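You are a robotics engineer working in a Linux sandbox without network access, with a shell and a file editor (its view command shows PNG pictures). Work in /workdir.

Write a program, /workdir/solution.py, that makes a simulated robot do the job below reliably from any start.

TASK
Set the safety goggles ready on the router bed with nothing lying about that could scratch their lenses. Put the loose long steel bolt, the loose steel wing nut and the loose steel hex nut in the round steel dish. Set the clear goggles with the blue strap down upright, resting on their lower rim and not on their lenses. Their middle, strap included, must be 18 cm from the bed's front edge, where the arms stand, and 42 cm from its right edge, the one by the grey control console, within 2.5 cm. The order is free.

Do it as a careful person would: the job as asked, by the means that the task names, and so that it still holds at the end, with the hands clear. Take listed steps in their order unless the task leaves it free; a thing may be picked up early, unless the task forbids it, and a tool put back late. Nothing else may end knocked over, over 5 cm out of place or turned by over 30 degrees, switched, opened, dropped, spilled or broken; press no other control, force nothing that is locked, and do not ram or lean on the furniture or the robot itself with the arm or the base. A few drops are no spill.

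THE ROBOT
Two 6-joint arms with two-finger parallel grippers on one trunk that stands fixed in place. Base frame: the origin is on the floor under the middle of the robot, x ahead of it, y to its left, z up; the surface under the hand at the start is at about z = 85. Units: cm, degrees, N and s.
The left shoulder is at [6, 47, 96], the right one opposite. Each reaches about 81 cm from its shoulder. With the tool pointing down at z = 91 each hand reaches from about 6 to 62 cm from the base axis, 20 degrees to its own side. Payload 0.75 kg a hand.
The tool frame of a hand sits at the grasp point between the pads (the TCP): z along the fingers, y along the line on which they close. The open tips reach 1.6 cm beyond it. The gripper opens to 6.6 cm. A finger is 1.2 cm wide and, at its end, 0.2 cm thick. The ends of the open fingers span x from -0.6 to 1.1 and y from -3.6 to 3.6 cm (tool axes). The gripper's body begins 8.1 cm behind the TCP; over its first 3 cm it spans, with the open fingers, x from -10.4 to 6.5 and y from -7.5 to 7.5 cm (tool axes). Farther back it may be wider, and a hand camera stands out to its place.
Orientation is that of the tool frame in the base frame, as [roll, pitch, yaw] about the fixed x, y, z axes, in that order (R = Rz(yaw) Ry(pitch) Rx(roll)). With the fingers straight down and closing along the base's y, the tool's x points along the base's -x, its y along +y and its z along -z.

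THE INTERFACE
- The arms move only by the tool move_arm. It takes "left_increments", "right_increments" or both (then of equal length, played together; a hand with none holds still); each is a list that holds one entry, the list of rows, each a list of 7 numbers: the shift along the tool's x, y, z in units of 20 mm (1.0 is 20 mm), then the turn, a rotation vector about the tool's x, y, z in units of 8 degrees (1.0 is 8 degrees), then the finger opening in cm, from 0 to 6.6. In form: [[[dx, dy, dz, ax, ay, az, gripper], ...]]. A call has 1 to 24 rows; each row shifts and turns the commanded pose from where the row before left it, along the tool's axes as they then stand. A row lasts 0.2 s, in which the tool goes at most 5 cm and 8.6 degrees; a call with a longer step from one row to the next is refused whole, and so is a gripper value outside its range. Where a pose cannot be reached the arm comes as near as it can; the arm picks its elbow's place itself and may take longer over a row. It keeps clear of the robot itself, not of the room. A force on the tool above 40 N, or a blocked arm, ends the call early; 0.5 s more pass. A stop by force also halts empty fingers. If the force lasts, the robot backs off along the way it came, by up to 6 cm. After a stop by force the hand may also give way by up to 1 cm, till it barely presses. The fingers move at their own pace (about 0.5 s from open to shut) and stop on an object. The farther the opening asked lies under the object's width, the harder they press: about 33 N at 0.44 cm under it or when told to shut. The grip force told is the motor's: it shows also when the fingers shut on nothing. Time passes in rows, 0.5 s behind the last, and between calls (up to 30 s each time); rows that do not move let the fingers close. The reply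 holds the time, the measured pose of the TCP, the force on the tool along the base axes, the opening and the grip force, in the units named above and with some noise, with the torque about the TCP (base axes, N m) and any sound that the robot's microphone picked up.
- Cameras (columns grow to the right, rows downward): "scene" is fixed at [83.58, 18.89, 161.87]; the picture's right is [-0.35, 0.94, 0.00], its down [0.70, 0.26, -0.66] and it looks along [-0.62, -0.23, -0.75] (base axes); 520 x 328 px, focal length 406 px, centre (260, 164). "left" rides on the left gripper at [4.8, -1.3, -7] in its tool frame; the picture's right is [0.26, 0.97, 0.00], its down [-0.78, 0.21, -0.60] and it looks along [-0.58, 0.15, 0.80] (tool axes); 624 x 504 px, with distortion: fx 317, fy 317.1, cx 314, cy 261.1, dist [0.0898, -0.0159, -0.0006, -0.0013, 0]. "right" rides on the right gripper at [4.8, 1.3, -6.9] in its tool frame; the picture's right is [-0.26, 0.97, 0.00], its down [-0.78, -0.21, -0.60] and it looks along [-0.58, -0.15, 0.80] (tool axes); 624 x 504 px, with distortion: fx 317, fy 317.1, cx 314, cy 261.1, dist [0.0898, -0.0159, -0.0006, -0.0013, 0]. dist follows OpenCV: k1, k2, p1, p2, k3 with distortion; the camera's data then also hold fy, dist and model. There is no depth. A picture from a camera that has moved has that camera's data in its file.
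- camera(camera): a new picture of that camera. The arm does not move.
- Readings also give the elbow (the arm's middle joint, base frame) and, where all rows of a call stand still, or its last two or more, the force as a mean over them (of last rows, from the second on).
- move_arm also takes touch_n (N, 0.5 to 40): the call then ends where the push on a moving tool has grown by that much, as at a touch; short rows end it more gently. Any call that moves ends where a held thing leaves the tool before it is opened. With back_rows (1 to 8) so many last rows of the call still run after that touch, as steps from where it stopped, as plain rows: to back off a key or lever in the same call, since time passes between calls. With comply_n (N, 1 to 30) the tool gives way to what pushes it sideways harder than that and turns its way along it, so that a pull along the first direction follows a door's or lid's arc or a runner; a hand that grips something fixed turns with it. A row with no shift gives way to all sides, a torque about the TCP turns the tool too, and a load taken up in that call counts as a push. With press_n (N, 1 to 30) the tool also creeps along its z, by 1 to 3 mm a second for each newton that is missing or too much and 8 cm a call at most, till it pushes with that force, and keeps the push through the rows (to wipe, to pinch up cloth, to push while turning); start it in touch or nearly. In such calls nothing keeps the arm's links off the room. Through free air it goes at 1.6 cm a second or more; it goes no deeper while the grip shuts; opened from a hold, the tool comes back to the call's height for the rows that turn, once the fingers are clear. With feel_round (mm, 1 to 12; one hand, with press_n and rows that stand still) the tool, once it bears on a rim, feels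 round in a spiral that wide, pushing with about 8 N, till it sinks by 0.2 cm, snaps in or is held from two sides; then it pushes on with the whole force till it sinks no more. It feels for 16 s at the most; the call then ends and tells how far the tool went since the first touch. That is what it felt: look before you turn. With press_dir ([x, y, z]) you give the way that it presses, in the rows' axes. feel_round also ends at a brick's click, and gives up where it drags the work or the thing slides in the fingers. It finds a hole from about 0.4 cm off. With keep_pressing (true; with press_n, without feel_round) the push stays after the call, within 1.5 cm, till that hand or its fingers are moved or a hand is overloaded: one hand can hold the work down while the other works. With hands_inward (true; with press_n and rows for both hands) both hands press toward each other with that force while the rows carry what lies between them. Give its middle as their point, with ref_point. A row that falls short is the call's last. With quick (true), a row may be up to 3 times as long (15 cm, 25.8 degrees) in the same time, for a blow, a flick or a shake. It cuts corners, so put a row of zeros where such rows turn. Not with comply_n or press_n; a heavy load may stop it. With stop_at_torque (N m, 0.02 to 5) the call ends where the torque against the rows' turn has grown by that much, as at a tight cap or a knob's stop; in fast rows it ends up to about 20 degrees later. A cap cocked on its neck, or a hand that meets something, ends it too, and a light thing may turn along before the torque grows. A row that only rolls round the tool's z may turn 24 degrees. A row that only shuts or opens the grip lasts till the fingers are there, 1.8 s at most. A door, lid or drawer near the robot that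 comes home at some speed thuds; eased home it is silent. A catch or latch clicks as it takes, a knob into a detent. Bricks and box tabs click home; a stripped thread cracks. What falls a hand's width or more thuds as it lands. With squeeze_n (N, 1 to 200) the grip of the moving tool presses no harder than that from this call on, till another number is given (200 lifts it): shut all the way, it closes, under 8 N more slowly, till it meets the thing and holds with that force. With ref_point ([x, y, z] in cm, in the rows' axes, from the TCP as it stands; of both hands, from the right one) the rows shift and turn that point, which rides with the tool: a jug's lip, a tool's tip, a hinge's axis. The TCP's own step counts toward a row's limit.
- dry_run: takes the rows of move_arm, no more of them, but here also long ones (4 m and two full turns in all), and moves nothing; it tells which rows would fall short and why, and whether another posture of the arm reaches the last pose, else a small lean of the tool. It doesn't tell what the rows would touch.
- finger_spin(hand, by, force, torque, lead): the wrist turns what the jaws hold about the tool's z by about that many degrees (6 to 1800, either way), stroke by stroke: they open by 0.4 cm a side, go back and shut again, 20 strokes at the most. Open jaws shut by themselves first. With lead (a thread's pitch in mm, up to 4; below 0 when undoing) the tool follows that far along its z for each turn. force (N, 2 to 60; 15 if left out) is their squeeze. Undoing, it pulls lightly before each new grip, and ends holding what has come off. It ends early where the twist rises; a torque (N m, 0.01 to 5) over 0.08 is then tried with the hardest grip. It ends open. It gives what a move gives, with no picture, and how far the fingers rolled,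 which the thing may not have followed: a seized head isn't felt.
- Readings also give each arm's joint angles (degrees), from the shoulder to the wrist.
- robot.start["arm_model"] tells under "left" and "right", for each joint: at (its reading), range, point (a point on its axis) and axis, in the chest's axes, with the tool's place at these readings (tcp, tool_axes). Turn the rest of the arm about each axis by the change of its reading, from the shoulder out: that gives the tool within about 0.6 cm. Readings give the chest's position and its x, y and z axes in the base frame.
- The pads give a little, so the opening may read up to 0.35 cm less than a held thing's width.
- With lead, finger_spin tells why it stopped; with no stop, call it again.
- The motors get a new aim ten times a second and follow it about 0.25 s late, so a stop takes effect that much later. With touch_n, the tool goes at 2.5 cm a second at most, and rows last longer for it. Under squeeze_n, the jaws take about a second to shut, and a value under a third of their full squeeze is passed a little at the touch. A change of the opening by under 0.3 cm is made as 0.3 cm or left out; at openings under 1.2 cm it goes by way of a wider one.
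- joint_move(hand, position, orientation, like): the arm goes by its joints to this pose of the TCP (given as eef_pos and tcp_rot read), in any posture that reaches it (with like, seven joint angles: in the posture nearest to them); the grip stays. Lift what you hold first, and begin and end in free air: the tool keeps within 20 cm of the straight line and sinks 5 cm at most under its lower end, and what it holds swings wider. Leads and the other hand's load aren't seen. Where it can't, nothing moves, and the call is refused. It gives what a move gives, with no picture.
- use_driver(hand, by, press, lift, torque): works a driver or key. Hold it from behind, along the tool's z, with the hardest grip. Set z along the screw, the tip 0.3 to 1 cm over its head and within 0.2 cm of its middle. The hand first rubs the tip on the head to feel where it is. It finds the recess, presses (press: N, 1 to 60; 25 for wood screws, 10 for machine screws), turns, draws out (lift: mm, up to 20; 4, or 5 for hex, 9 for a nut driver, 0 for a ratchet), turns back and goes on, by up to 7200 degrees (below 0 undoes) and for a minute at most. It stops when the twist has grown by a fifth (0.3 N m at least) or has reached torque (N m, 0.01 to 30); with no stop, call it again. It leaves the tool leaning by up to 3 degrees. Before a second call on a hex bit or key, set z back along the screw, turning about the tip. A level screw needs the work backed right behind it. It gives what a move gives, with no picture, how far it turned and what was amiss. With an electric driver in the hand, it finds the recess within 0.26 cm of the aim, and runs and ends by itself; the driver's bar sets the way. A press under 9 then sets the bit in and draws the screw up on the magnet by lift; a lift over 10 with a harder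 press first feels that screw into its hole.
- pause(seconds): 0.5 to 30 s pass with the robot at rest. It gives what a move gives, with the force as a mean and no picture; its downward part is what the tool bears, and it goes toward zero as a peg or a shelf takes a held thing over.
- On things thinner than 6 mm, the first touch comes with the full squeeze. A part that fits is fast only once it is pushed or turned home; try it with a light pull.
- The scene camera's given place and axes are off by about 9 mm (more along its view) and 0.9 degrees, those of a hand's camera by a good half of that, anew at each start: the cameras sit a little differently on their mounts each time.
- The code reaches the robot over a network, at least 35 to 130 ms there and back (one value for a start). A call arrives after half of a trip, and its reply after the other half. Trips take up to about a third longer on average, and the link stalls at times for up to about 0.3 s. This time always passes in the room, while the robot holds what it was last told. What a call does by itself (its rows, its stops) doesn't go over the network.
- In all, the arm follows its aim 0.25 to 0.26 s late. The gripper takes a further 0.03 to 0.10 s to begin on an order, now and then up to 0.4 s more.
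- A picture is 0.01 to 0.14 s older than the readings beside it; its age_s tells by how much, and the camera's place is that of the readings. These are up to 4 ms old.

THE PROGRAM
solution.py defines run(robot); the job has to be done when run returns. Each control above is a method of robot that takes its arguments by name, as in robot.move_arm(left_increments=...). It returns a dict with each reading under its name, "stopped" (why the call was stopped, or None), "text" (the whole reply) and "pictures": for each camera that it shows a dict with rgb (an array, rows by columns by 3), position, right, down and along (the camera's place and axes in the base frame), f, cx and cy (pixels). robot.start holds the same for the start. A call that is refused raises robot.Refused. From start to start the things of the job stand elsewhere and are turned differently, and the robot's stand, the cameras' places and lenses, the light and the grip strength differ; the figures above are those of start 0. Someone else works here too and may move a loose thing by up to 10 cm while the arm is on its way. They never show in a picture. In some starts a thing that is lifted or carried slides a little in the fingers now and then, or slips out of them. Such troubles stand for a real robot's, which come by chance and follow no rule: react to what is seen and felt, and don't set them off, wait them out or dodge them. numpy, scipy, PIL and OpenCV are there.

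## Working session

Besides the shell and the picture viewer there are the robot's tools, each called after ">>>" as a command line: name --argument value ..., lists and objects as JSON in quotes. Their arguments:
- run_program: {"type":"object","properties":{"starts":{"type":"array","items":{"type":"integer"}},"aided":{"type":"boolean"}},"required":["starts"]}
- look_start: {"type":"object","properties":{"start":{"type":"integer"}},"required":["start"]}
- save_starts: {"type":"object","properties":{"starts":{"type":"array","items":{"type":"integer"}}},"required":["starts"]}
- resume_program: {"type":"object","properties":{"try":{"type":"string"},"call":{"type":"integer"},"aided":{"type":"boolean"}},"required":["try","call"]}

Start 0 reads:
time_s: 0.0
left_eef_pos: [26.46, 11.9, 107.74]
left_tcp_rot: [179.4, -0.4, 179.9]
left_ft_force: [-0.3, -1.2, 0.4]
left_moment: [0.05, -0.01, 0.0]
left_finger_gap: 6.6
left_grasp_force: 0.0
left_joint angles: [59.7, 9.9, 0.0, 73.9, 0.1, 96.9, 59.6]
left_elbow: [11.59, 37.5, 124.51]
right_eef_pos: [26.71, -11.31, 107.82]
right_tcp_rot: [-179.4, -0.2, 180.0]
right_ft_force: [-0.8, 0.7, 0.4]
right_moment: [0.03, -0.02, 0.02]
right_finger_gap: 6.6
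right_grasp_force: 0.1
right_joint angles: [59.9, 11.3, 0.0, 72.0, -0.1, 97.3, 59.9]
right_elbow: [11.9, -36.89, 124.3]
chest position: [-0.0, -0.0, 96.01]
chest axes: [[1.0, -0.0002, 0.0], [0.0002, 1.0, 0.0], [0.0, 0.0, 1.0]]
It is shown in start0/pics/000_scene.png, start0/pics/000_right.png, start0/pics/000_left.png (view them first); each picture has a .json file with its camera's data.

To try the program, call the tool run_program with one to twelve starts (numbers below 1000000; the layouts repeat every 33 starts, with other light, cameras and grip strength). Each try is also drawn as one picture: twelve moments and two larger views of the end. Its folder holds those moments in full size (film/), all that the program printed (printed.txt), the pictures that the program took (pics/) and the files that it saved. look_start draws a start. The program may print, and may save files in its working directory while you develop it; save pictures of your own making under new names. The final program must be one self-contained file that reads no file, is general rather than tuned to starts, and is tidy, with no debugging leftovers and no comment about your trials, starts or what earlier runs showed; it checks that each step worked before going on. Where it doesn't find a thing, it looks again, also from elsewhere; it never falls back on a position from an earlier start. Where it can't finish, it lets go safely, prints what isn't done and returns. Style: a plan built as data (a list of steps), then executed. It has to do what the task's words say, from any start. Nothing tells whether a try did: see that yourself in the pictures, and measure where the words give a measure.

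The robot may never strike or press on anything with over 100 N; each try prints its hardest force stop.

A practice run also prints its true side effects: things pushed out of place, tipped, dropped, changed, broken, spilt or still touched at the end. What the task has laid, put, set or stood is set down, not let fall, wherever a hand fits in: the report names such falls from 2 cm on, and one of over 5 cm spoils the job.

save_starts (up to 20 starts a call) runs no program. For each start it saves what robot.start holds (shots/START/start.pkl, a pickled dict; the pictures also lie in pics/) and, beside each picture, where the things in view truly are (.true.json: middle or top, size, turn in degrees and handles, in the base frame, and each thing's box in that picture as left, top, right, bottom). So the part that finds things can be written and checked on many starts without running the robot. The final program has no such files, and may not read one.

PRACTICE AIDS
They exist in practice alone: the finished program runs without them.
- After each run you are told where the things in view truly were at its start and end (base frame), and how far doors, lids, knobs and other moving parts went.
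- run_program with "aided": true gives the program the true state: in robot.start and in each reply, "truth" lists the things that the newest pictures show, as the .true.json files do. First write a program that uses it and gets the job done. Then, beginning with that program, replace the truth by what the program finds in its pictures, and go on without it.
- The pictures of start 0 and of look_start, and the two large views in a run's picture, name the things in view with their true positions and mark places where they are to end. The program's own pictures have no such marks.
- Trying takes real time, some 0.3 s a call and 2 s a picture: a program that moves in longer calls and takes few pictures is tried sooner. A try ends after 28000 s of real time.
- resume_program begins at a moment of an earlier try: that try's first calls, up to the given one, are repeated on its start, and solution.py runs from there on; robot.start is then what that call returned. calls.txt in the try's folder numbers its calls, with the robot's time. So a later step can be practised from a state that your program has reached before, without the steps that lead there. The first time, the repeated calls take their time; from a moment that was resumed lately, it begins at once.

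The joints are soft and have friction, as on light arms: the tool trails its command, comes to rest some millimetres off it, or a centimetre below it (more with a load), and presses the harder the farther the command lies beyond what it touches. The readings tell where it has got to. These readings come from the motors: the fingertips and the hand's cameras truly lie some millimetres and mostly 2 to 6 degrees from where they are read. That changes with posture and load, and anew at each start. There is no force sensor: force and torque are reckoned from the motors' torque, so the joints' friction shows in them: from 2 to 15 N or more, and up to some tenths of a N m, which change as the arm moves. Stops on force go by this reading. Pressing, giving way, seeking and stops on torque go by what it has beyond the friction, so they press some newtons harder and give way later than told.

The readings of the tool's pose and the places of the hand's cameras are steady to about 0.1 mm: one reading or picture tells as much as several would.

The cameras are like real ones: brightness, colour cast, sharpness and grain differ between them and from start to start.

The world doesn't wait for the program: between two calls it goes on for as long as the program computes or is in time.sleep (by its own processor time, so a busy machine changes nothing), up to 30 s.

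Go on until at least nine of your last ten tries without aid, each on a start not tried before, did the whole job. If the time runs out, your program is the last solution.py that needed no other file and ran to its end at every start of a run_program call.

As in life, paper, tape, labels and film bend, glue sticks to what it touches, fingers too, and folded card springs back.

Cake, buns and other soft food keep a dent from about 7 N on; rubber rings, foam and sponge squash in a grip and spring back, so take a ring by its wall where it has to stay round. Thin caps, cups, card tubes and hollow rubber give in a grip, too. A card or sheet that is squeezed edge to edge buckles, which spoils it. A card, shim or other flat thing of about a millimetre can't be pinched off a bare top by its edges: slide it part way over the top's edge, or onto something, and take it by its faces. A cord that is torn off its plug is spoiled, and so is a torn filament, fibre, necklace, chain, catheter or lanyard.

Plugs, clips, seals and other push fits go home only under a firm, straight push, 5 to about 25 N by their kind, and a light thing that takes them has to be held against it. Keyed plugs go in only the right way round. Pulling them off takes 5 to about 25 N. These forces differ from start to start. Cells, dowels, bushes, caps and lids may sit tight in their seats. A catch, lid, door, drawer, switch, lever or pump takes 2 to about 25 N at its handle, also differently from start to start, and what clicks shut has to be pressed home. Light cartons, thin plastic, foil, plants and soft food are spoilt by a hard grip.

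```bash
cd /workdir && ls -laR . | head -50 && cat start0/pics/*.json; nproc; free -g; python3 -c "import cv2, numpy, scipy; print(cv2.__version__, numpy.__version__, scipy.__version__)"; pip list 2>/dev/null
```

```text
.:
total 16
drwxr-xr-x  4 agent agent 4096 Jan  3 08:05 .
drwxr-xr-x 22 root  root  4096 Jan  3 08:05 ..
drwxr-xr-x  2 agent agent 4096 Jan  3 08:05 pics
drwxr-xr-x  3 agent agent 4096 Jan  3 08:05 start0

./pics:
total 8
drwxr-xr-x 2 agent agent 4096 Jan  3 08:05 .
drwxr-xr-x 4 agent agent 4096 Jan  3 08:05 ..

./start0:
total 12
drwxr-xr-x 3 agent agent 4096 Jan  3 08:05 .
drwxr-xr-x 4 agent agent 4096 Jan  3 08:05 ..
drwxr-xr-x 2 agent agent 4096 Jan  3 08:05 pics

./start0/pics:
total 1080
drwxr-xr-x 2 agent agent   4096 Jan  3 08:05 .
drwxr-xr-x 3 agent agent   4096 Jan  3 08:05 ..
-rw-r--r-- 1 agent agent    275 Jan  1  1970 000_left.json
-rw-r--r-- 1 agent agent 423783 Jan  1  1970 000_left.png
-rw-r--r-- 1 agent agent    275 Jan  1  1970 000_right.json
-rw-r--r-- 1 agent agent 416403 Jan  1  1970 000_right.png
-rw-r--r-- 1 agent agent    196 Jan  1  1970 000_scene.json
-rw-r--r-- 1 agent agent 238001 Jan  1  1970 000_scene.png
{"position": [21.75, 10.62, 114.61], "right": [-0.2537, 0.9672, 0.0102], "down": [0.7806, 0.1986, 0.5927], "along": [0.5712, 0.1584, -0.8054], "f": 317.0, "cx": 314.0, "cy": 261.1, "fy": 317.1, "dist": [0.0898, -0.0159, -0.0006, -0.0013, 0], "model": "radial", "age_s": 0.02}{"position": [21.92, -9.84, 114.87], "right": [0.2575, 0.9663, -0.0115], "down": [0.7775, -0.2, 0.5962], "along": [0.5738, -0.1624, -0.8027], "f": 317.0, "cx": 314.0, "cy": 261.1, "fy": 317.1, "dist": [0.0898, -0.0159, -0.0006, -0.0013, 0], "model": "radial", "age_s": 0.039}{"position": [83.58, 18.89, 161.87], "right": [-0.3524, 0.9358, 0.0], "down": [0.7013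, 0.2641, -0.6621], "along": [-0.6196, -0.2333, -0.7494], "f": 406.0, "cx": 260.0, "cy": 164.0, "age_s": 0.046}2
               total        used        free      shared  buff/cache   available
Mem:               3           0           3           0           0           3
Swap:              0           0           0
4.12.0 2.3.5 1.16.1
```

View /workdir/start0/pics/000_scene.png

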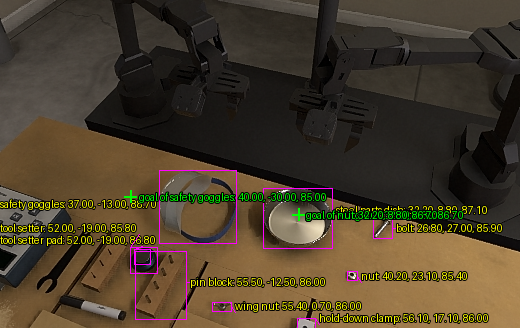

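View /workdir/start0/pics/000_right.png

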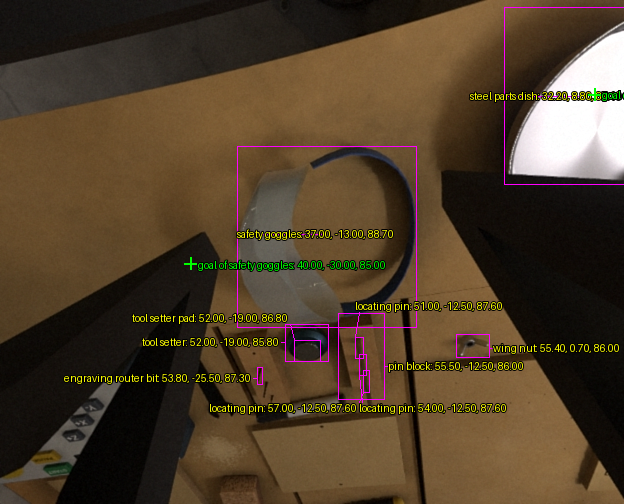

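View /workdir/start0/pics/000_left.png

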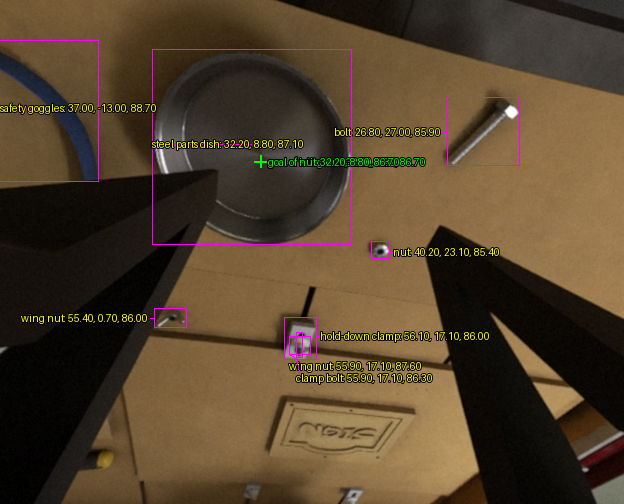

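>>> save_starts --starts '[0,1,2,3,4,5,6,7,8,9,10,11,12,13,14,15,16,17,18,19]'

```text
shots/0: start.pkl, pics/000_scene.true.json, pics/000_right.true.json, pics/000_left.true.json
shots/1: start.pkl, pics/000_scene.true.json, pics/000_right.true.json, pics/000_left.true.json
shots/2: start.pkl, pics/000_scene.true.json, pics/000_right.true.json, pics/000_left.true.json
shots/3: start.pkl, pics/000_scene.true.json, pics/000_right.true.json, pics/000_left.true.json
shots/4: start.pkl, pics/000_scene.true.json, pics/000_right.true.json, pics/000_left.true.json
shots/5: start.pkl, pics/000_scene.true.json, pics/000_right.true.json, pics/000_left.true.json
shots/6: start.pkl, pics/000_scene.true.json, pics/000_right.true.json, pics/000_left.true.json
shots/7: start.pkl, pics/000_scene.true.json, pics/000_right.true.json, pics/000_left.true.json
shots/8: start.pkl, pics/000_scene.true.json, pics/000_right.true.json, pics/000_left.true.json
shots/9: start.pkl, pics/000_scene.true.json, pics/000_right.true.json, pics/000_left.true.json
shots/10: start.pkl, pics/000_scene.true.json, pics/000_right.true.json, pics/000_left.true.json
shots/11: start.pkl, pics/000_scene.true.json, pics/000_right.true.json, pics/000_left.true.json
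shots/12: start.pkl, pics/000_scene.true.json, pics/000_right.true.json, pics/000_left.true.json
shots/13: start.pkl, pics/000_scene.true.json, pics/000_right.true.json, pics/000_left.true.json
shots/14: start.pkl, pics/000_scene.true.json, pics/000_right.true.json, pics/000_left.true.json
shots/15: start.pkl, pics/000_scene.true.json, pics/000_right.true.json, pics/000_left.true.json
shots/16: start.pkl, pics/000_scene.true.json, pics/000_right.true.json, pics/000_left.true.json
shots/17: start.pkl, pics/000_scene.true.json, pics/000_right.true.json, pics/000_left.true.json
shots/18: start.pkl, pics/000_scene.true.json, pics/000_right.true.json, pics/000_left.true.json
shots/19: start.pkl, pics/000_scene.true.json, pics/000_right.true.json, pics/000_left.true.json
```

```bash
cd /workdir && ls -R shots | head -30; cat shots/0/pics/*scene.true.json; python3 -c "
import pickle
d=pickle.load(open('shots/0/start.pkl','rb'))
for k,v in d.items():
    if k!='pictures': print(k, v)
for k,v in d['pictures'].items():
    print(k, {a:(b if a!='rgb' else b.shape) for a,b in v.items()})
"
```

```text
shots:
0
1
10
11
12
13
14
15
16
17
18
19
2
3
4
5
6
7
8
9

shots/0:
pics
start.pkl

shots/0/pics:
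000_left.json
000_left.png
000_left.true.json
{"time_s": 0.0, "things": [{"name": "bolt", "centre": [26.8, 27.0, 85.9], "size": [5.8, 2.0, 1.7], "yaw": -24.0, "tilt": 0, "foot_top_z": [85.0, 86.7], "box": [373, 217, 392, 238]}, {"name": "steel parts dish", "centre": [32.2, 8.8, 87.1], "size": [15.0, 14.6, 4.2], "yaw": 82.0, "tilt": 0, "foot_top_z": [85.0, 89.2], "box": [263, 188, 332, 248]}, {"name": "wing nut", "centre": [55.4, 0.7, 86.0], "size": [3.8, 1.2, 1.9], "yaw": -67.0, "tilt": 0, "foot_top_z": [85.0, 86.9], "box": [212, 302, 231, 311]}, {"name": "nut", "centre": [40.2, 23.1, 85.4], "size": [1.9, 1.6, 0.8], "yaw": 39.0, "tilt": 0, "foot_top_z": [85.0, 85.8], "box": [347, 271, 357, 280]}, {"name": "safety goggles", "centre": [37.0, -13.0, 88.7], "size": [16.4, 15.9, 7.6], "yaw": 0.0, "tilt": 1, "foot_top_z": [84.9, 92.6], "box": [159, 170, 236, 243]}, {"name": "router bed front strip", "top": [34.8, 1.0, 85.0], "size": [124.0, 25.0], "yaw": -90.0}, {"name": "locating pin", "centre": [51.0, -12.5, 87.6], "size": [0.6, 0.6, 4.0], "yaw": -90.0, "tilt": 0, "foot_top_z": [85.6, 89.6]}, {"name": "tool setter pad", "centre": [52.0, -19.0, 86.8], "moves": "slides", "axis": [0.0, 0.0, -1.0], "now": -0.0, "shut_open": [0.0, 0.3], "box": [134, 249, 150, 264]}, {"name": "locating pin", "centre": [54.0, -12.5, 87.6], "size": [0.6, 0.6, 4.0], "yaw": -90.0, "tilt": 0, "foot_top_z": [85.6, 89.6]}, {"name": "tool setter", "centre": [52.0, -19.0, 85.8], "size": [5.4, 5.4, 1.6], "yaw": -90.0, "tilt": 0, "foot_top_z": [85.0, 86.6], "box": [130, 247, 157, 273]}, {"name": "wing nut", "centre": [55.9, 17.1, 87.6], "size": [2.9, 2.7, 1.3], "yaw": -90.0, "tilt": 0, "foot_top_z": [86.9, 88.2]}, {"name": "pin block", "centre": [55.5, -12.5, 86.0], "size": [4.0, 13.0, 2.0], "yaw": -90.0, "tilt":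 0, "foot_top_z": [85.0, 87.0], "box": [135, 251, 186, 319]}, {"name": "locating pin", "centre": [57.0, -12.5, 87.6], "size": [0.6, 0.6, 4.0], "yaw": -90.0, "tilt": 0, "foot_top_z": [85.6, 89.6]}, {"name": "engraving router bit", "centre": [53.8, -25.5, 87.3], "size": [0.3, 0.3, 3.8], "yaw": -90.0, "tilt": 180, "foot_top_z": [85.4, 89.2]}, {"name": "hold-down clamp", "centre": [56.1, 17.1, 86.0], "size": [3.0, 6.6, 2.0], "yaw": 91.0, "tilt": 0, "foot_top_z": [85.0, 86.9], "box": [297, 318, 315, 328]}, {"name": "clamp bolt", "centre": [55.9, 17.1, 86.3], "size": [1.8, 2.2, 5.4], "yaw": -90.0, "tilt": 0, "foot_top_z": [83.6, 88.9]}]}stopped None
text time_s: 0.0
left_eef_pos: [26.46, 11.9, 107.74]
left_tcp_rot: [179.4, -0.4, 179.9]
left_ft_force: [-0.3, -1.2, 0.4]
left_moment: [0.05, -0.01, 0.0]
left_finger_gap: 6.6
left_grasp_force: 0.0
left_joint angles: [59.7, 9.9, 0.0, 73.9, 0.1, 96.9, 59.6]
left_elbow: [11.59, 37.5, 124.51]
right_eef_pos: [26.71, -11.31, 107.82]
right_tcp_rot: [-179.4, -0.2, 180.0]
right_ft_force: [-0.8, 0.7, 0.4]
right_moment: [0.03, -0.02, 0.02]
right_finger_gap: 6.6
right_grasp_force: 0.1
right_joint angles: [59.9, 11.3, 0.0, 72.0, -0.1, 97.3, 59.9]
right_elbow: [11.9, -36.89, 124.3]
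chest position: [-0.0, -0.0, 96.01]
chest axes: [[1.0, -0.0002, 0.0], [0.0002, 1.0, 0.0], [0.0, 0.0, 1.0]]
time_s 0.0
left_eef_pos [26.46, 11.9, 107.74]
left_tcp_rot [179.4, -0.4, 179.9]
left_ft_force [-0.3, -1.2, 0.4]
left_moment [0.05, -0.01, 0.0]
left_finger_gap 6.6
left_grasp_force 0.0
left_joint angles [59.7, 9.9, 0.0, 73.9, 0.1, 96.9, 59.6]
left_elbow [11.59, 37.5, 124.51]
right_eef_pos [26.71, -11.31, 107.82]
right_tcp_rot [-179.4, -0.2, 180.0]
right_ft_force [-0.8, 0.7, 0.4]
right_moment [0.03, -0.02, 0.02]
right_finger_gap 6.6
right_grasp_force 0.1
right_joint angles [59.9, 11.3, 0.0, 72.0, -0.1, 97.3, 59.9]
right_elbow [11.9, -36.89, 124.3]
chest position [-0.0, -0.0, 96.01]
chest axes [[1.0, -0.0002, 0.0], [0.0002, 1.0, 0.0], [0.0, 0.0, 1.0]]
arm_model {'left': {'at': [59.7, 9.93, 0.0, 73.92, 0.13, 96.89, 59.63], 'range': [[-175.0, 175.0], [-104.0, 70.0], [0.0, 0.0], [2.0, 178.0], [-175.0, 175.0], [-105.0, 126.0], [-175.0, 175.0]], 'point': [[6.0, 47.0, -4.8], [6.0, 47.0, 0.0], [6.0, 47.0, 0.0], [11.57, 37.47, 28.52], [21.6, 20.3, 30.67], [26.62, 11.72, 31.74], [26.53, 11.82, 21.26]], 'axis': [[0.0, 0.0, -1.0], [0.8634, 0.5045, 0.0], [0.0, 0.0, 0.0], [0.8634, 0.5045, 0.0], [-0.5016, 0.8584, -0.1071], [0.8635, 0.5043, -0.0023], [0.0086, -0.01, 0.9999]], 'slides': [False, False, False, False, False, False, False], 'tcp': [26.45, 11.92, 11.76], 'tool_axes': [[-1.0, 0.0007, 0.0078], [0.0008, 1.0, 0.01], [-0.0078, 0.01, -0.9999]]}, 'right': {'at': [59.91, 11.25, 0.0, 72.02, -0.06, 97.34, 59.86], 'range': [[-175.0, 175.0], [-104.0, 70.0], [0.0, 0.0], [2.0, 178.0], [-175.0, 175.0], [-105.0, 126.0], [-175.0, 175.0]], 'point': [[6.0, -47.0, -4.81], [6.0, -47.0, 0.0], [6.0, -47.0, 0.0], [11.86, -36.88, 28.26], [21.82, -19.7, 30.61], [26.8, -11.1, 31.78], [26.75, -11.21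, 21.3]], 'axis': [[0.0, 0.0, 1.0], [-0.8652, 0.5014, 0.0], [0.0, 0.0, 0.0], [-0.8652, 0.5014, 0.0], [0.4979, 0.8593, 0.1172], [-0.8652, 0.5015, -0.001], [-0.0044, -0.0097, -0.9999]], 'slides': [False, False, False, False, False, False, False], 'tcp': [26.72, -11.3, 11.8], 'tool_axes': [[-1.0, 0.0, 0.0036], [0.0, 1.0, -0.0097], [-0.0036, -0.0097, -0.9999]]}}
scene {'position': array([ 83.58,  18.89, 161.87]), 'right': array([-0.3524,  0.9358,  0.    ]), 'down': array([ 0.7013,  0.2641, -0.6621]), 'along': array([-0.6196, -0.2333, -0.7494]), 'f': 406.0, 'cx': 260.0, 'cy': 164.0, 'age_s': 0.046, 'rgb': (328, 520, 3)}
right {'position': array([ 21.92,  -9.84, 114.87]), 'right': array([ 0.2575,  0.9663, -0.0115]), 'down': array([ 0.7775, -0.2   ,  0.5962]), 'along': array([ 0.5738, -0.1624, -0.8027]), 'f': 317.0, 'cx': 314.0, 'cy': 261.1, 'fy': 317.1, 'dist': array([ 0.0898, -0.0159, -0.0006, -0.0013,  0.    ]), 'model': 'radial', 'age_s': 0.039, 'rgb': (504, 624, 3)}
left {'position': array([ 21.75,  10.62, 114.61]), 'right': array([-0.2537,  0.9672,  0.0102]), 'down': array([0.7806, 0.1986, 0.5927]), 'along': array([ 0.5712,  0.1584, -0.8054]), 'f': 317.0, 'cx': 314.0, 'cy': 261.1, 'fy': 317.1, 'dist': array([ 0.0898, -0.0159, -0.0006, -0.0013,  0.    ]), 'model': 'radial', 'age_s': 0.02, 'rgb': (504, 624, 3)}
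```

>>> save_starts --starts '[20,21,22,23,24,25,26,27,28,29,30,31,32,33,34,35,36,37,38,39]'

```text
shots/20: start.pkl, pics/000_scene.true.json, pics/000_right.true.json, pics/000_left.true.json
shots/21: start.pkl, pics/000_scene.true.json, pics/000_right.true.json, pics/000_left.true.json
shots/22: start.pkl, pics/000_scene.true.json, pics/000_right.true.json, pics/000_left.true.json
shots/23: start.pkl, pics/000_scene.true.json, pics/000_right.true.json, pics/000_left.true.json
shots/24: start.pkl, pics/000_scene.true.json, pics/000_right.true.json, pics/000_left.true.json
shots/25: start.pkl, pics/000_scene.true.json, pics/000_right.true.json, pics/000_left.true.json
shots/26: start.pkl, pics/000_scene.true.json, pics/000_right.true.json, pics/000_left.true.json
shots/27: start.pkl, pics/000_scene.true.json, pics/000_right.true.json, pics/000_left.true.json
shots/28: start.pkl, pics/000_scene.true.json, pics/000_right.true.json, pics/000_left.true.json
shots/29: start.pkl, pics/000_scene.true.json, pics/000_right.true.json, pics/000_left.true.json
shots/30: start.pkl, pics/000_scene.true.json, pics/000_right.true.json, pics/000_left.true.json
shots/31: start.pkl, pics/000_scene.true.json, pics/000_right.true.json, pics/000_left.true.json
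shots/32: start.pkl, pics/000_scene.true.json, pics/000_right.true.json, pics/000_left.true.json
shots/33: start.pkl, pics/000_scene.true.json, pics/000_right.true.json, pics/000_left.true.json
shots/34: start.pkl, pics/000_scene.true.json, pics/000_right.true.json, pics/000_left.true.json
shots/35: start.pkl, pics/000_scene.true.json, pics/000_right.true.json, pics/000_left.true.json
shots/36: start.pkl, pics/000_scene.true.json, pics/000_right.true.json, pics/000_left.true.json
shots/37: start.pkl, pics/000_scene.true.json, pics/000_right.true.json, pics/000_left.true.json
shots/38: start.pkl, pics/000_scene.true.json, pics/000_right.true.json, pics/000_left.true.json
shots/39: start.pkl, pics/000_scene.true.json, pics/000_right.true.json, pics/000_left.true.json
```

```bash
cd /workdir && mkdir -p dev && cat > dev/summ.py <<'E'
import json,pickle,sys
for s in range(40):
    th={}
    for c in ['scene','left','right']:
        for t in json.load(open(f'shots/{s}/pics/000_{c}.true.json'))['things']:
            key=(t['name'],tuple(t.get('centre',t.get('top'))))
            th[key]=t
    print('==',s)
    for k,t in sorted(th.items()):
        if k[0] in('bolt','nut','wing nut','safety goggles','steel parts dish','router bed front strip'):
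            if k[0]=='wing nut' and t['foot_top_z'][0]>t['foot_top_z'][1]-1.4 and t['size'][0]<3.3: continue
            print('  ',k[0][:12],list(k[1]),t['size'],t['yaw'],t.get('tilt'))
E
python3 dev/summ.py
```

```text
== 0
   bolt [26.8, 27.0, 85.9] [5.8, 2.0, 1.7] -24.0 0
   nut [40.2, 23.1, 85.4] [1.9, 1.6, 0.8] 39.0 0
   router bed f [34.8, 1.0, 85.0] [124.0, 25.0] -90.0 None
   safety goggl [37.0, -13.0, 88.7] [16.4, 15.9, 7.6] 0.0 1
   steel parts  [32.2, 8.8, 87.1] [15.0, 14.6, 4.2] 82.0 0
   wing nut [55.4, 0.7, 86.0] [3.8, 1.2, 1.9] -67.0 0
== 1
   bolt [41.8, 32.4, 85.9] [5.8, 2.0, 1.7] -86.0 0
   nut [43.3, 23.9, 85.4] [1.9, 1.6, 0.8] 41.0 0
   router bed f [34.8, 6.0, 85.0] [124.0, 25.0] -90.0 None
   safety goggl [37.0, -8.0, 88.7] [16.4, 15.9, 7.6] 0.0 1
   steel parts  [40.6, 10.8, 87.1] [15.0, 14.6, 4.2] -105.0 0
   wing nut [52.6, 14.7, 86.0] [3.8, 1.2, 1.9] -43.0 0
== 2
   bolt [45.7, 36.7, 85.9] [5.8, 2.0, 1.7] 13.0 0
   nut [52.1, 20.0, 85.4] [1.9, 1.6, 0.8] -82.0 0
   router bed f [39.8, 6.0, 85.0] [124.0, 25.0] -90.0 None
   safety goggl [42.0, -8.0, 88.7] [16.4, 15.9, 7.6] 0.0 1
   steel parts  [38.3, 11.9, 87.1] [15.0, 14.6, 4.2] 77.0 0
   wing nut [54.8, 2.1, 86.0] [3.8, 1.2, 1.9] 174.0 0
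== 3
   bolt [42.6, 33.2, 85.9] [5.8, 2.0, 1.7] 133.0 0
   nut [36.1, 32.8, 85.4] [1.9, 1.6, 0.8] -139.0 0
   router bed f [39.8, 6.0, 85.0] [124.0, 25.0] -90.0 None
   safety goggl [38.4, -6.9, 88.7] [16.4, 15.9, 7.6] 89.0 1
   steel parts  [39.2, 12.5, 87.1] [15.0, 14.6, 4.2] -3.0 0
   wing nut [59.3, 5.2, 86.0] [3.8, 1.2, 1.9] -120.0 0
== 4
   bolt [35.3, 23.6, 85.9] [5.8, 2.0, 1.7] -11.0 0
   nut [45.6, 34.0, 85.4] [1.9, 1.6, 0.8] 143.0 0
   router bed f [34.8, 1.0, 85.0] [124.0, 25.0] -90.0 None
   safety goggl [37.0, -13.0, 88.7] [16.4, 15.9, 7.6] 0.0 1
   steel parts  [36.8, 9.0, 87.1] [15.0, 14.6, 4.2] -58.0 0
   wing nut [53.7, 4.2, 86.0] [3.8, 1.2, 1.9] 95.0 0
== 5
   bolt [25.7, 16.6, 85.9] [5.8, 2.0, 1.7] 63.0 0
   nut [46.1, 23.0, 85.4] [1.9, 1.6, 0.8] 87.0 0
   router bed f [34.8, 1.0, 85.0] [124.0, 25.0] -90.0 None
   safety goggl [37.0, -13.0, 88.7] [16.4, 15.9, 7.6] 0.0 1
   steel parts  [40.8, 11.3, 87.1] [15.0, 14.6, 4.2] 178.0 0
   wing nut [52.0, 10.4, 86.0] [3.8, 1.2, 1.9] -62.0 0
== 6
   bolt [27.9, 17.7, 85.9] [5.8, 2.0, 1.7] -91.0 0
   nut [47.1, 26.7, 85.4] [1.9, 1.6, 0.8] 102.0 0
   router bed f [34.8, 1.0, 85.0] [124.0, 25.0] -90.0 None
   safety goggl [37.0, -13.0, 88.7] [16.4, 15.9, 7.6] 0.0 1
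   steel parts  [33.9, 4.3, 87.1] [15.0, 14.6, 4.2] 1.0 0
   wing nut [46.7, 8.6, 86.0] [3.8, 1.2, 1.9] 140.0 0
== 7
   bolt [43.5, 29.4, 85.9] [5.8, 2.0, 1.7] 150.0 0
   nut [35.5, 29.2, 85.4] [1.9, 1.6, 0.8] 69.0 0
   router bed f [34.8, 1.0, 85.0] [124.0, 25.0] -90.0 None
   safety goggl [33.7, -11.3, 88.7] [16.4, 15.9, 7.6] 180.0 1
   steel parts  [29.9, 8.4, 87.1] [15.0, 14.6, 4.2] -60.0 0
   wing nut [48.9, 9.3, 86.0] [3.8, 1.2, 1.9] -20.0 0
== 8
   bolt [25.8, 22.2, 85.9] [5.8, 2.0, 1.7] -46.0 0
   nut [43.5, 30.4, 85.4] [1.9, 1.6, 0.8] 52.0 0
   router bed f [34.8, 11.0, 85.0] [124.0, 25.0] -90.0 None
   safety goggl [34.2, -4.2, 88.7] [16.4, 15.9, 7.6] 0.0 1
   steel parts  [41.1, 15.1, 87.1] [15.0, 14.6, 4.2] -10.0 0
   wing nut [52.2, 20.5, 86.0] [3.8, 1.2, 1.9] -96.0 0
== 9
   bolt [42.2, 31.1, 85.9] [5.8, 2.0, 1.7] -170.0 0
   nut [35.6, 31.3, 85.4] [1.9, 1.6, 0.8] 118.0 0
   router bed f [34.8, 6.0, 85.0] [124.0, 25.0] -90.0 None
   safety goggl [37.0, -8.0, 88.7] [16.4, 15.9, 7.6] 0.0 1
   steel parts  [36.2, 17.0, 87.1] [15.0, 14.6, 4.2] -80.0 0
   wing nut [52.9, 0.2, 86.0] [3.8, 1.2, 1.9] -147.0 0
== 10
   bolt [30.5, 27.7, 85.9] [5.8, 2.0, 1.7] 114.0 0
   nut [36.8, 27.1, 85.4] [1.9, 1.6, 0.8] -46.0 0
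   router bed f [34.8, 1.0, 85.0] [124.0, 25.0] -90.0 None
   safety goggl [37.0, -13.0, 88.7] [16.4, 15.9, 7.6] 0.0 1
   steel parts  [33.6, 5.6, 87.1] [15.0, 14.6, 4.2] -168.0 0
   wing nut [55.2, -3.0, 86.0] [3.8, 1.2, 1.9] -102.0 0
== 11
   bolt [36.1, 24.6, 85.9] [5.8, 2.0, 1.7] -59.0 0
   nut [43.4, 19.3, 85.4] [1.9, 1.6, 0.8] 138.0 0
   router bed f [34.8, 1.0, 85.0] [124.0, 25.0] -90.0 None
   safety goggl [37.0, -13.0, 88.7] [16.4, 15.9, 7.6] 0.0 1
   steel parts  [31.8, 7.4, 87.1] [15.0, 14.6, 4.2] 84.0 0
   wing nut [44.6, 5.4, 86.0] [3.8, 1.2, 1.9] 120.0 0
== 12
   bolt [36.9, 33.5, 85.9] [5.8, 2.0, 1.7] 156.0 0
   nut [46.1, 24.2, 85.4] [1.9, 1.6, 0.8] 74.0 0
   router bed f [34.8, 1.0, 85.0] [124.0, 25.0] -90.0 None
   safety goggl [37.0, -13.0, 88.7] [16.4, 15.9, 7.6] 0.0 1
   steel parts  [40.6, 6.3, 87.1] [15.0, 14.6, 4.2] 66.0 0
   wing nut [54.4, 7.1, 86.0] [3.8, 1.2, 1.9] -21.0 0
== 13
   bolt [39.2, 18.0, 85.9] [5.8, 2.0, 1.7] -138.0 0
   nut [38.6, 34.9, 85.4] [1.9, 1.6, 0.8] 17.0 0
   router bed f [34.8, 1.0, 85.0] [124.0, 25.0] -90.0 None
   safety goggl [37.0, -13.0, 88.7] [16.4, 15.9, 7.6] 0.0 1
   steel parts  [30.4, 4.8, 87.1] [15.0, 14.6, 4.2] 95.0 0
   wing nut [53.8, 8.5, 86.0] [3.8, 1.2, 1.9] 171.0 0
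== 14
   bolt [33.8, 27.5, 85.9] [5.8, 2.0, 1.7] -109.0 0
   nut [44.7, 24.5, 85.4] [1.9, 1.6, 0.8] -125.0 0
   router bed f [39.8, 1.0, 85.0] [124.0, 25.0] -90.0 None
   safety goggl [41.5, -21.0, 88.7] [16.4, 15.9, 7.6] 91.0 1
   steel parts  [43.3, 7.3, 87.1] [15.0, 14.6, 4.2] -162.0 0
   wing nut [58.5, 5.7, 86.0] [3.8, 1.2, 1.9] 85.0 0
== 15
   bolt [27.4, 11.2, 85.9] [5.8, 2.0, 1.7] 140.0 0
   nut [40.9, 11.1, 85.4] [1.9, 1.6, 0.8] -24.0 0
   router bed f [34.8, -4.0, 85.0] [124.0, 25.0] -90.0 None
   safety goggl [37.0, -18.0, 88.7] [16.4, 15.9, 7.6] 0.0 1
   steel parts  [41.1, 0.5, 87.1] [15.0, 14.6, 4.2] -3.0 0
   wing nut [52.1, -6.8, 86.0] [3.8, 1.2, 1.9] 146.0 0
== 16
   bolt [40.8, 28.2, 85.9] [5.8, 2.0, 1.7] -160.0 0
   nut [46.5, 4.4, 85.4] [1.9, 1.6, 0.8] -27.0 0
   router bed f [34.7, -4.0, 85.0] [124.0, 25.0] -90.0 None
   safety goggl [37.0, -18.0, 88.7] [16.4, 15.9, 7.6] 0.0 1
   steel parts  [33.7, 0.5, 87.1] [15.0, 14.6, 4.2] 177.0 0
   wing nut [54.9, -8.4, 86.0] [3.8, 1.2, 1.9] 23.0 0
== 17
   bolt [35.5, 25.2, 85.9] [5.8, 2.0, 1.7] -100.0 0
   nut [37.9, 16.9, 85.4] [1.9, 1.6, 0.8] -85.0 0
   router bed f [34.8, 1.0, 85.0] [124.0, 25.0] -90.0 None
   safety goggl [37.0, -13.0, 88.7] [16.4, 15.9, 7.6] 0.0 1
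   steel parts  [40.1, 3.9, 87.1] [15.0, 14.6, 4.2] -88.0 0
   wing nut [51.2, 5.9, 86.0] [3.8, 1.2, 1.9] 49.0 0
== 18
   bolt [33.5, 29.4, 85.9] [5.8, 2.0, 1.7] 86.0 0
   nut [43.5, 23.5, 85.4] [1.9, 1.6, 0.8] -44.0 0
   router bed f [34.8, 6.0, 85.0] [124.0, 25.0] -90.0 None
   safety goggl [32.1, -7.9, 88.7] [16.4, 15.9, 7.6] 0.0 1
   steel parts  [27.8, 10.2, 87.1] [15.0, 14.6, 4.2] 89.0 0
   wing nut [53.1, 11.2, 86.0] [3.8, 1.2, 1.9] -108.0 0
== 19
   bolt [36.9, 19.1, 85.9] [5.8, 2.0, 1.7] -119.0 0
   nut [30.8, 23.0, 85.4] [1.9, 1.6, 0.8] 169.0 0
   router bed f [34.8, 1.0, 85.0] [124.0, 25.0] -90.0 None
   safety goggl [31.8, -19.6, 88.7] [16.4, 15.9, 7.6] 0.0 1
   steel parts  [34.1, 6.7, 87.1] [15.0, 14.6, 4.2] 5.0 0
   wing nut [53.2, 8.4, 86.0] [3.8, 1.2, 1.9] -64.0 0
== 20
   bolt [26.5, 21.1, 85.9] [5.8, 2.0, 1.7] 148.0 0
   nut [42.5, 16.2, 85.4] [1.9, 1.6, 0.8] 131.0 0
   router bed f [34.8, 1.0, 85.0] [124.0, 25.0] -90.0 None
   safety goggl [35.2, -14.8, 88.7] [16.4, 15.9, 7.6] -180.0 1
   steel parts  [31.7, 5.8, 87.1] [15.0, 14.6, 4.2] 96.0 0
   wing nut [50.3, -2.2, 86.0] [3.8, 1.2, 1.9] 157.0 0
== 21
   bolt [36.3, 31.0, 85.9] [5.8, 2.0, 1.7] -151.0 0
   nut [40.3, 21.7, 85.4] [1.9, 1.6, 0.8] 17.0 0
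   router bed f [34.8, 6.0, 85.0] [124.0, 25.0] -90.0 None
   safety goggl [37.0, -8.0, 88.7] [16.4, 15.9, 7.6] 0.0 1
   steel parts  [29.4, 14.4, 87.1] [15.0, 14.6, 4.2] 92.0 0
   wing nut [50.8, 3.5, 86.0] [3.8, 1.2, 1.9] -62.0 0
== 22
   bolt [24.4, 19.0, 85.9] [5.8, 2.0, 1.7] 67.0 0
   nut [37.2, 32.1, 85.4] [1.9, 1.6, 0.8] -177.0 0
   router bed f [34.8, 1.0, 85.0] [124.0, 25.0] -90.0 None
   safety goggl [37.0, -13.0, 88.7] [16.4, 15.9, 7.6] 0.0 1
   steel parts  [38.3, 12.4, 87.1] [15.0, 14.6, 4.2] 180.0 0
   wing nut [52.8, 10.9, 86.0] [3.8, 1.2, 1.9] -74.0 0
== 23
   bolt [25.1, 29.3, 85.9] [5.8, 2.0, 1.7] -6.0 0
   nut [47.9, 14.4, 85.4] [1.9, 1.6, 0.8] -32.0 0
   router bed f [34.8, 6.0, 85.0] [124.0, 25.0] -90.0 None
   safety goggl [39.1, -9.3, 88.7] [16.4, 15.9, 7.6] -90.0 1
   steel parts  [35.8, 10.9, 87.1] [15.0, 14.6, 4.2] 95.0 0
   wing nut [49.8, 7.3, 86.0] [3.8, 1.2, 1.9] 1.0 0
== 24
   bolt [34.1, 14.6, 85.9] [5.8, 2.0, 1.7] -69.0 0
   nut [42.9, 26.4, 85.4] [1.9, 1.6, 0.8] 69.0 0
   router bed f [34.8, -9.0, 85.0] [124.0, 25.0] -90.0 None
   safety goggl [37.4, -26.2, 88.7] [16.4, 15.9, 7.6] 89.0 1
   steel parts  [35.5, -4.0, 87.1] [15.0, 14.6, 4.2] -81.0 0
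   wing nut [48.2, 3.8, 86.0] [3.8, 1.2, 1.9] -140.0 0
== 25
   bolt [25.5, 23.2, 85.9] [5.8, 2.0, 1.7] -96.0 0
   nut [43.4, 34.8, 85.4] [1.9, 1.6, 0.8] -109.0 0
   router bed f [34.8, 1.0, 85.0] [124.0, 25.0] -90.0 None
   safety goggl [37.0, -13.0, 88.7] [16.4, 15.9, 7.6] 0.0 1
   steel parts  [32.1, 9.2, 87.1] [15.0, 14.6, 4.2] -13.0 0
   wing nut [51.9, 10.0, 86.0] [3.8, 1.2, 1.9] -42.0 0
== 26
   bolt [31.3, 14.6, 85.9] [5.8, 2.0, 1.7] -129.0 0
   nut [47.8, 15.8, 85.4] [1.9, 1.6, 0.8] 96.0 0
   router bed f [39.8, -4.0, 85.0] [124.0, 25.0] -90.0 None
   safety goggl [42.7, -18.3, 88.7] [16.4, 15.9, 7.6] 180.0 1
   steel parts  [41.1, -0.4, 87.1] [15.0, 14.6, 4.2] -1.0 0
   wing nut [59.1, 3.5, 86.0] [3.8, 1.2, 1.9] -28.0 0
== 27
   bolt [34.9, 35.3, 85.9] [5.8, 2.0, 1.7] 155.0 0
   nut [46.1, 25.4, 85.4] [1.9, 1.6, 0.8] 111.0 0
   router bed f [34.8, 1.0, 85.0] [124.0, 25.0] -90.0 None
   safety goggl [37.0, -13.0, 88.7] [16.4, 15.9, 7.6] 0.0 1
   steel parts  [32.0, 15.8, 87.1] [15.0, 14.6, 4.2] 176.0 0
   wing nut [53.4, 11.3, 86.0] [3.8, 1.2, 1.9] -3.0 0
== 28
   bolt [36.0, 34.2, 85.9] [5.8, 2.0, 1.7] -113.0 0
   nut [43.5, 37.8, 85.4] [1.9, 1.6, 0.8] -97.0 0
   router bed f [39.8, 6.0, 85.0] [124.0, 25.0] -90.0 None
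   safety goggl [42.0, -8.0, 88.7] [16.4, 15.9, 7.6] 0.0 1
   steel parts  [43.0, 12.0, 87.1] [15.0, 14.6, 4.2] 176.0 0
   wing nut [53.4, 3.8, 86.0] [3.8, 1.2, 1.9] 82.0 0
== 29
   bolt [42.5, 35.9, 85.9] [5.8, 2.0, 1.7] 177.0 0
   nut [44.9, 31.6, 85.4] [1.9, 1.6, 0.8] 92.0 0
   router bed f [34.8, 6.0, 85.0] [124.0, 25.0] -90.0 None
   safety goggl [37.0, -8.0, 88.7] [16.4, 15.9, 7.6] 0.0 1
   steel parts  [32.6, 12.2, 87.1] [15.0, 14.6, 4.2] -96.0 0
   wing nut [44.4, 10.8, 86.0] [3.8, 1.2, 1.9] 134.0 0
== 30
   bolt [40.5, 30.5, 85.9] [5.8, 2.0, 1.7] -145.0 0
   nut [39.9, 19.6, 85.4] [1.9, 1.6, 0.8] -58.0 0
   router bed f [34.8, 1.0, 85.0] [124.0, 25.0] -90.0 None
   safety goggl [37.0, -13.0, 88.7] [16.4, 15.9, 7.6] 0.0 1
   steel parts  [37.7, 6.5, 87.1] [15.0, 14.6, 4.2] 67.0 0
   wing nut [53.7, -7.7, 86.0] [3.8, 1.2, 1.9] -176.0 0
== 31
   bolt [29.7, 24.9, 85.9] [5.8, 2.0, 1.7] 78.0 0
   nut [43.8, 25.0, 85.4] [1.9, 1.6, 0.8] -6.0 0
   router bed f [34.8, 6.0, 85.0] [124.0, 25.0] -90.0 None
   safety goggl [37.0, -8.0, 88.7] [16.4, 15.9, 7.6] 0.0 1
   steel parts  [36.2, 10.4, 87.1] [15.0, 14.6, 4.2] -91.0 0
   wing nut [54.0, 11.6, 86.0] [3.8, 1.2, 1.9] 145.0 0
== 32
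   bolt [27.0, 20.3, 85.9] [5.8, 2.0, 1.7] 93.0 0
   nut [38.7, 18.8, 85.4] [1.9, 1.6, 0.8] 24.0 0
   router bed f [34.8, 1.0, 85.0] [124.0, 25.0] -90.0 None
   safety goggl [37.0, -13.0, 88.7] [16.4, 15.9, 7.6] 0.0 1
   steel parts  [31.3, 5.0, 87.1] [15.0, 14.6, 4.2] -87.0 0
   wing nut [55.3, 5.5, 86.0] [3.8, 1.2, 1.9] 72.0 0
== 33
   bolt [26.8, 27.0, 85.9] [5.8, 2.0, 1.7] -24.0 0
   nut [40.2, 23.1, 85.4] [1.9, 1.6, 0.8] 39.0 0
   router bed f [34.8, 1.0, 85.0] [124.0, 25.0] -90.0 None
   safety goggl [37.0, -13.0, 88.7] [16.4, 15.9, 7.6] 0.0 1
   steel parts  [32.2, 8.8, 87.1] [15.0, 14.6, 4.2] 82.0 0
   wing nut [55.4, 0.7, 86.0] [3.8, 1.2, 1.9] -67.0 0
== 34
   bolt [41.8, 32.4, 85.9] [5.8, 2.0, 1.7] -86.0 0
   nut [43.3, 23.9, 85.4] [1.9, 1.6, 0.8] 41.0 0
   router bed f [34.8, 6.0, 85.0] [124.0, 25.0] -90.0 None
   safety goggl [37.0, -8.0, 88.7] [16.4, 15.9, 7.6] 0.0 1
   steel parts  [40.6, 10.8, 87.1] [15.0, 14.6, 4.2] -105.0 0
   wing nut [52.6, 14.7, 86.0] [3.8, 1.2, 1.9] -43.0 0
== 35
   bolt [45.7, 36.7, 85.9] [5.8, 2.0, 1.7] 13.0 0
   nut [52.1, 20.0, 85.4] [1.9, 1.6, 0.8] -82.0 0
   router bed f [39.8, 6.0, 85.0] [124.0, 25.0] -90.0 None
   safety goggl [42.0, -8.0, 88.7] [16.4, 15.9, 7.6] 0.0 1
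   steel parts  [38.3, 11.9, 87.1] [15.0, 14.6, 4.2] 77.0 0
   wing nut [54.8, 2.1, 86.0] [3.8, 1.2, 1.9] 174.0 0
== 36
   bolt [42.6, 33.2, 85.9] [5.8, 2.0, 1.7] 133.0 0
   nut [36.1, 32.8, 85.4] [1.9, 1.6, 0.8] -139.0 0
   router bed f [39.8, 6.0, 85.0] [124.0, 25.0] -90.0 None
   safety goggl [38.4, -6.9, 88.7] [16.4, 15.9, 7.6] 89.0 1
   steel parts  [39.2, 12.5, 87.1] [15.0, 14.6, 4.2] -3.0 0
   wing nut [59.3, 5.2, 86.0] [3.8, 1.2, 1.9] -120.0 0
== 37
   bolt [35.3, 23.6, 85.9] [5.8, 2.0, 1.7] -11.0 0
   nut [45.6, 34.0, 85.4] [1.9, 1.6, 0.8] 143.0 0
   router bed f [34.8, 1.0, 85.0] [124.0, 25.0] -90.0 None
   safety goggl [37.0, -13.0, 88.7] [16.4, 15.9, 7.6] 0.0 1
   steel parts  [36.8, 9.0, 87.1] [15.0, 14.6, 4.2] -58.0 0
   wing nut [53.7, 4.2, 86.0] [3.8, 1.2, 1.9] 95.0 0
== 38
   bolt [25.7, 16.6, 85.9] [5.8, 2.0, 1.7] 63.0 0
   nut [46.1, 23.0, 85.4] [1.9, 1.6, 0.8] 87.0 0
   router bed f [34.8, 1.0, 85.0] [124.0, 25.0] -90.0 None
   safety goggl [37.0, -13.0, 88.7] [16.4, 15.9, 7.6] 0.0 1
   steel parts  [40.8, 11.3, 87.1] [15.0, 14.6, 4.2] 178.0 0
   wing nut [52.0, 10.4, 86.0] [3.8, 1.2, 1.9] -62.0 0
== 39
   bolt [27.9, 17.7, 85.9] [5.8, 2.0, 1.7] -91.0 0
   nut [47.1, 26.7, 85.4] [1.9, 1.6, 0.8] 102.0 0
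   router bed f [34.8, 1.0, 85.0] [124.0, 25.0] -90.0 None
   safety goggl [37.0, -13.0, 88.7] [16.4, 15.9, 7.6] 0.0 1
   steel parts  [33.9, 4.3, 87.1] [15.0, 14.6, 4.2] 1.0 0
   wing nut [46.7, 8.6, 86.0] [3.8, 1.2, 1.9] 140.0 0
```

```bash
cd /workdir && cat > dev/mont.py <<'E'
import cv2,numpy as np,sys
def mont(files,cols,scale,out,labels=None):
    ims=[]
    for i,f in enumerate(files):
        im=cv2.imread(f) if isinstance(f,str) else f
        im=cv2.resize(im,None,fx=scale,fy=scale,interpolation=cv2.INTER_AREA if scale<1 else cv2.INTER_CUBIC)
        if labels: cv2.putText(im,str(labels[i]),(3,14),0,0.5,(0,255,255),1)
        ims.append(im)
    h=max(i.shape[0] for i in ims); w=max(i.shape[1] for i in ims)
    ims=[cv2.copyMakeBorder(i,0,h-i.shape[0],0,w-i.shape[1],0) for i in ims]
    while len(ims)%cols: ims.append(ims[0]*0)
    cv2.imwrite(out,np.vstack([np.hstack(ims[i:i+cols]) for i in range(0,len(ims),cols)]))
if __name__=='__main__':
    mont(sys.argv[4:],int(sys.argv[2]),float(sys.argv[3]),sys.argv[1],[f.split('/')[-3]+' '+f.split('/')[-1] for f in sys.argv[4:]])
E
python3 dev/mont.py dev/m.png 3 1 shots/{0,1,2,3,7,8,14,15,24}/pics/000_scene.png; python3 dev/mont.py dev/m2.png 1 2.5 shots/0/pics/000_scene.png
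```

```text
(no output)
```

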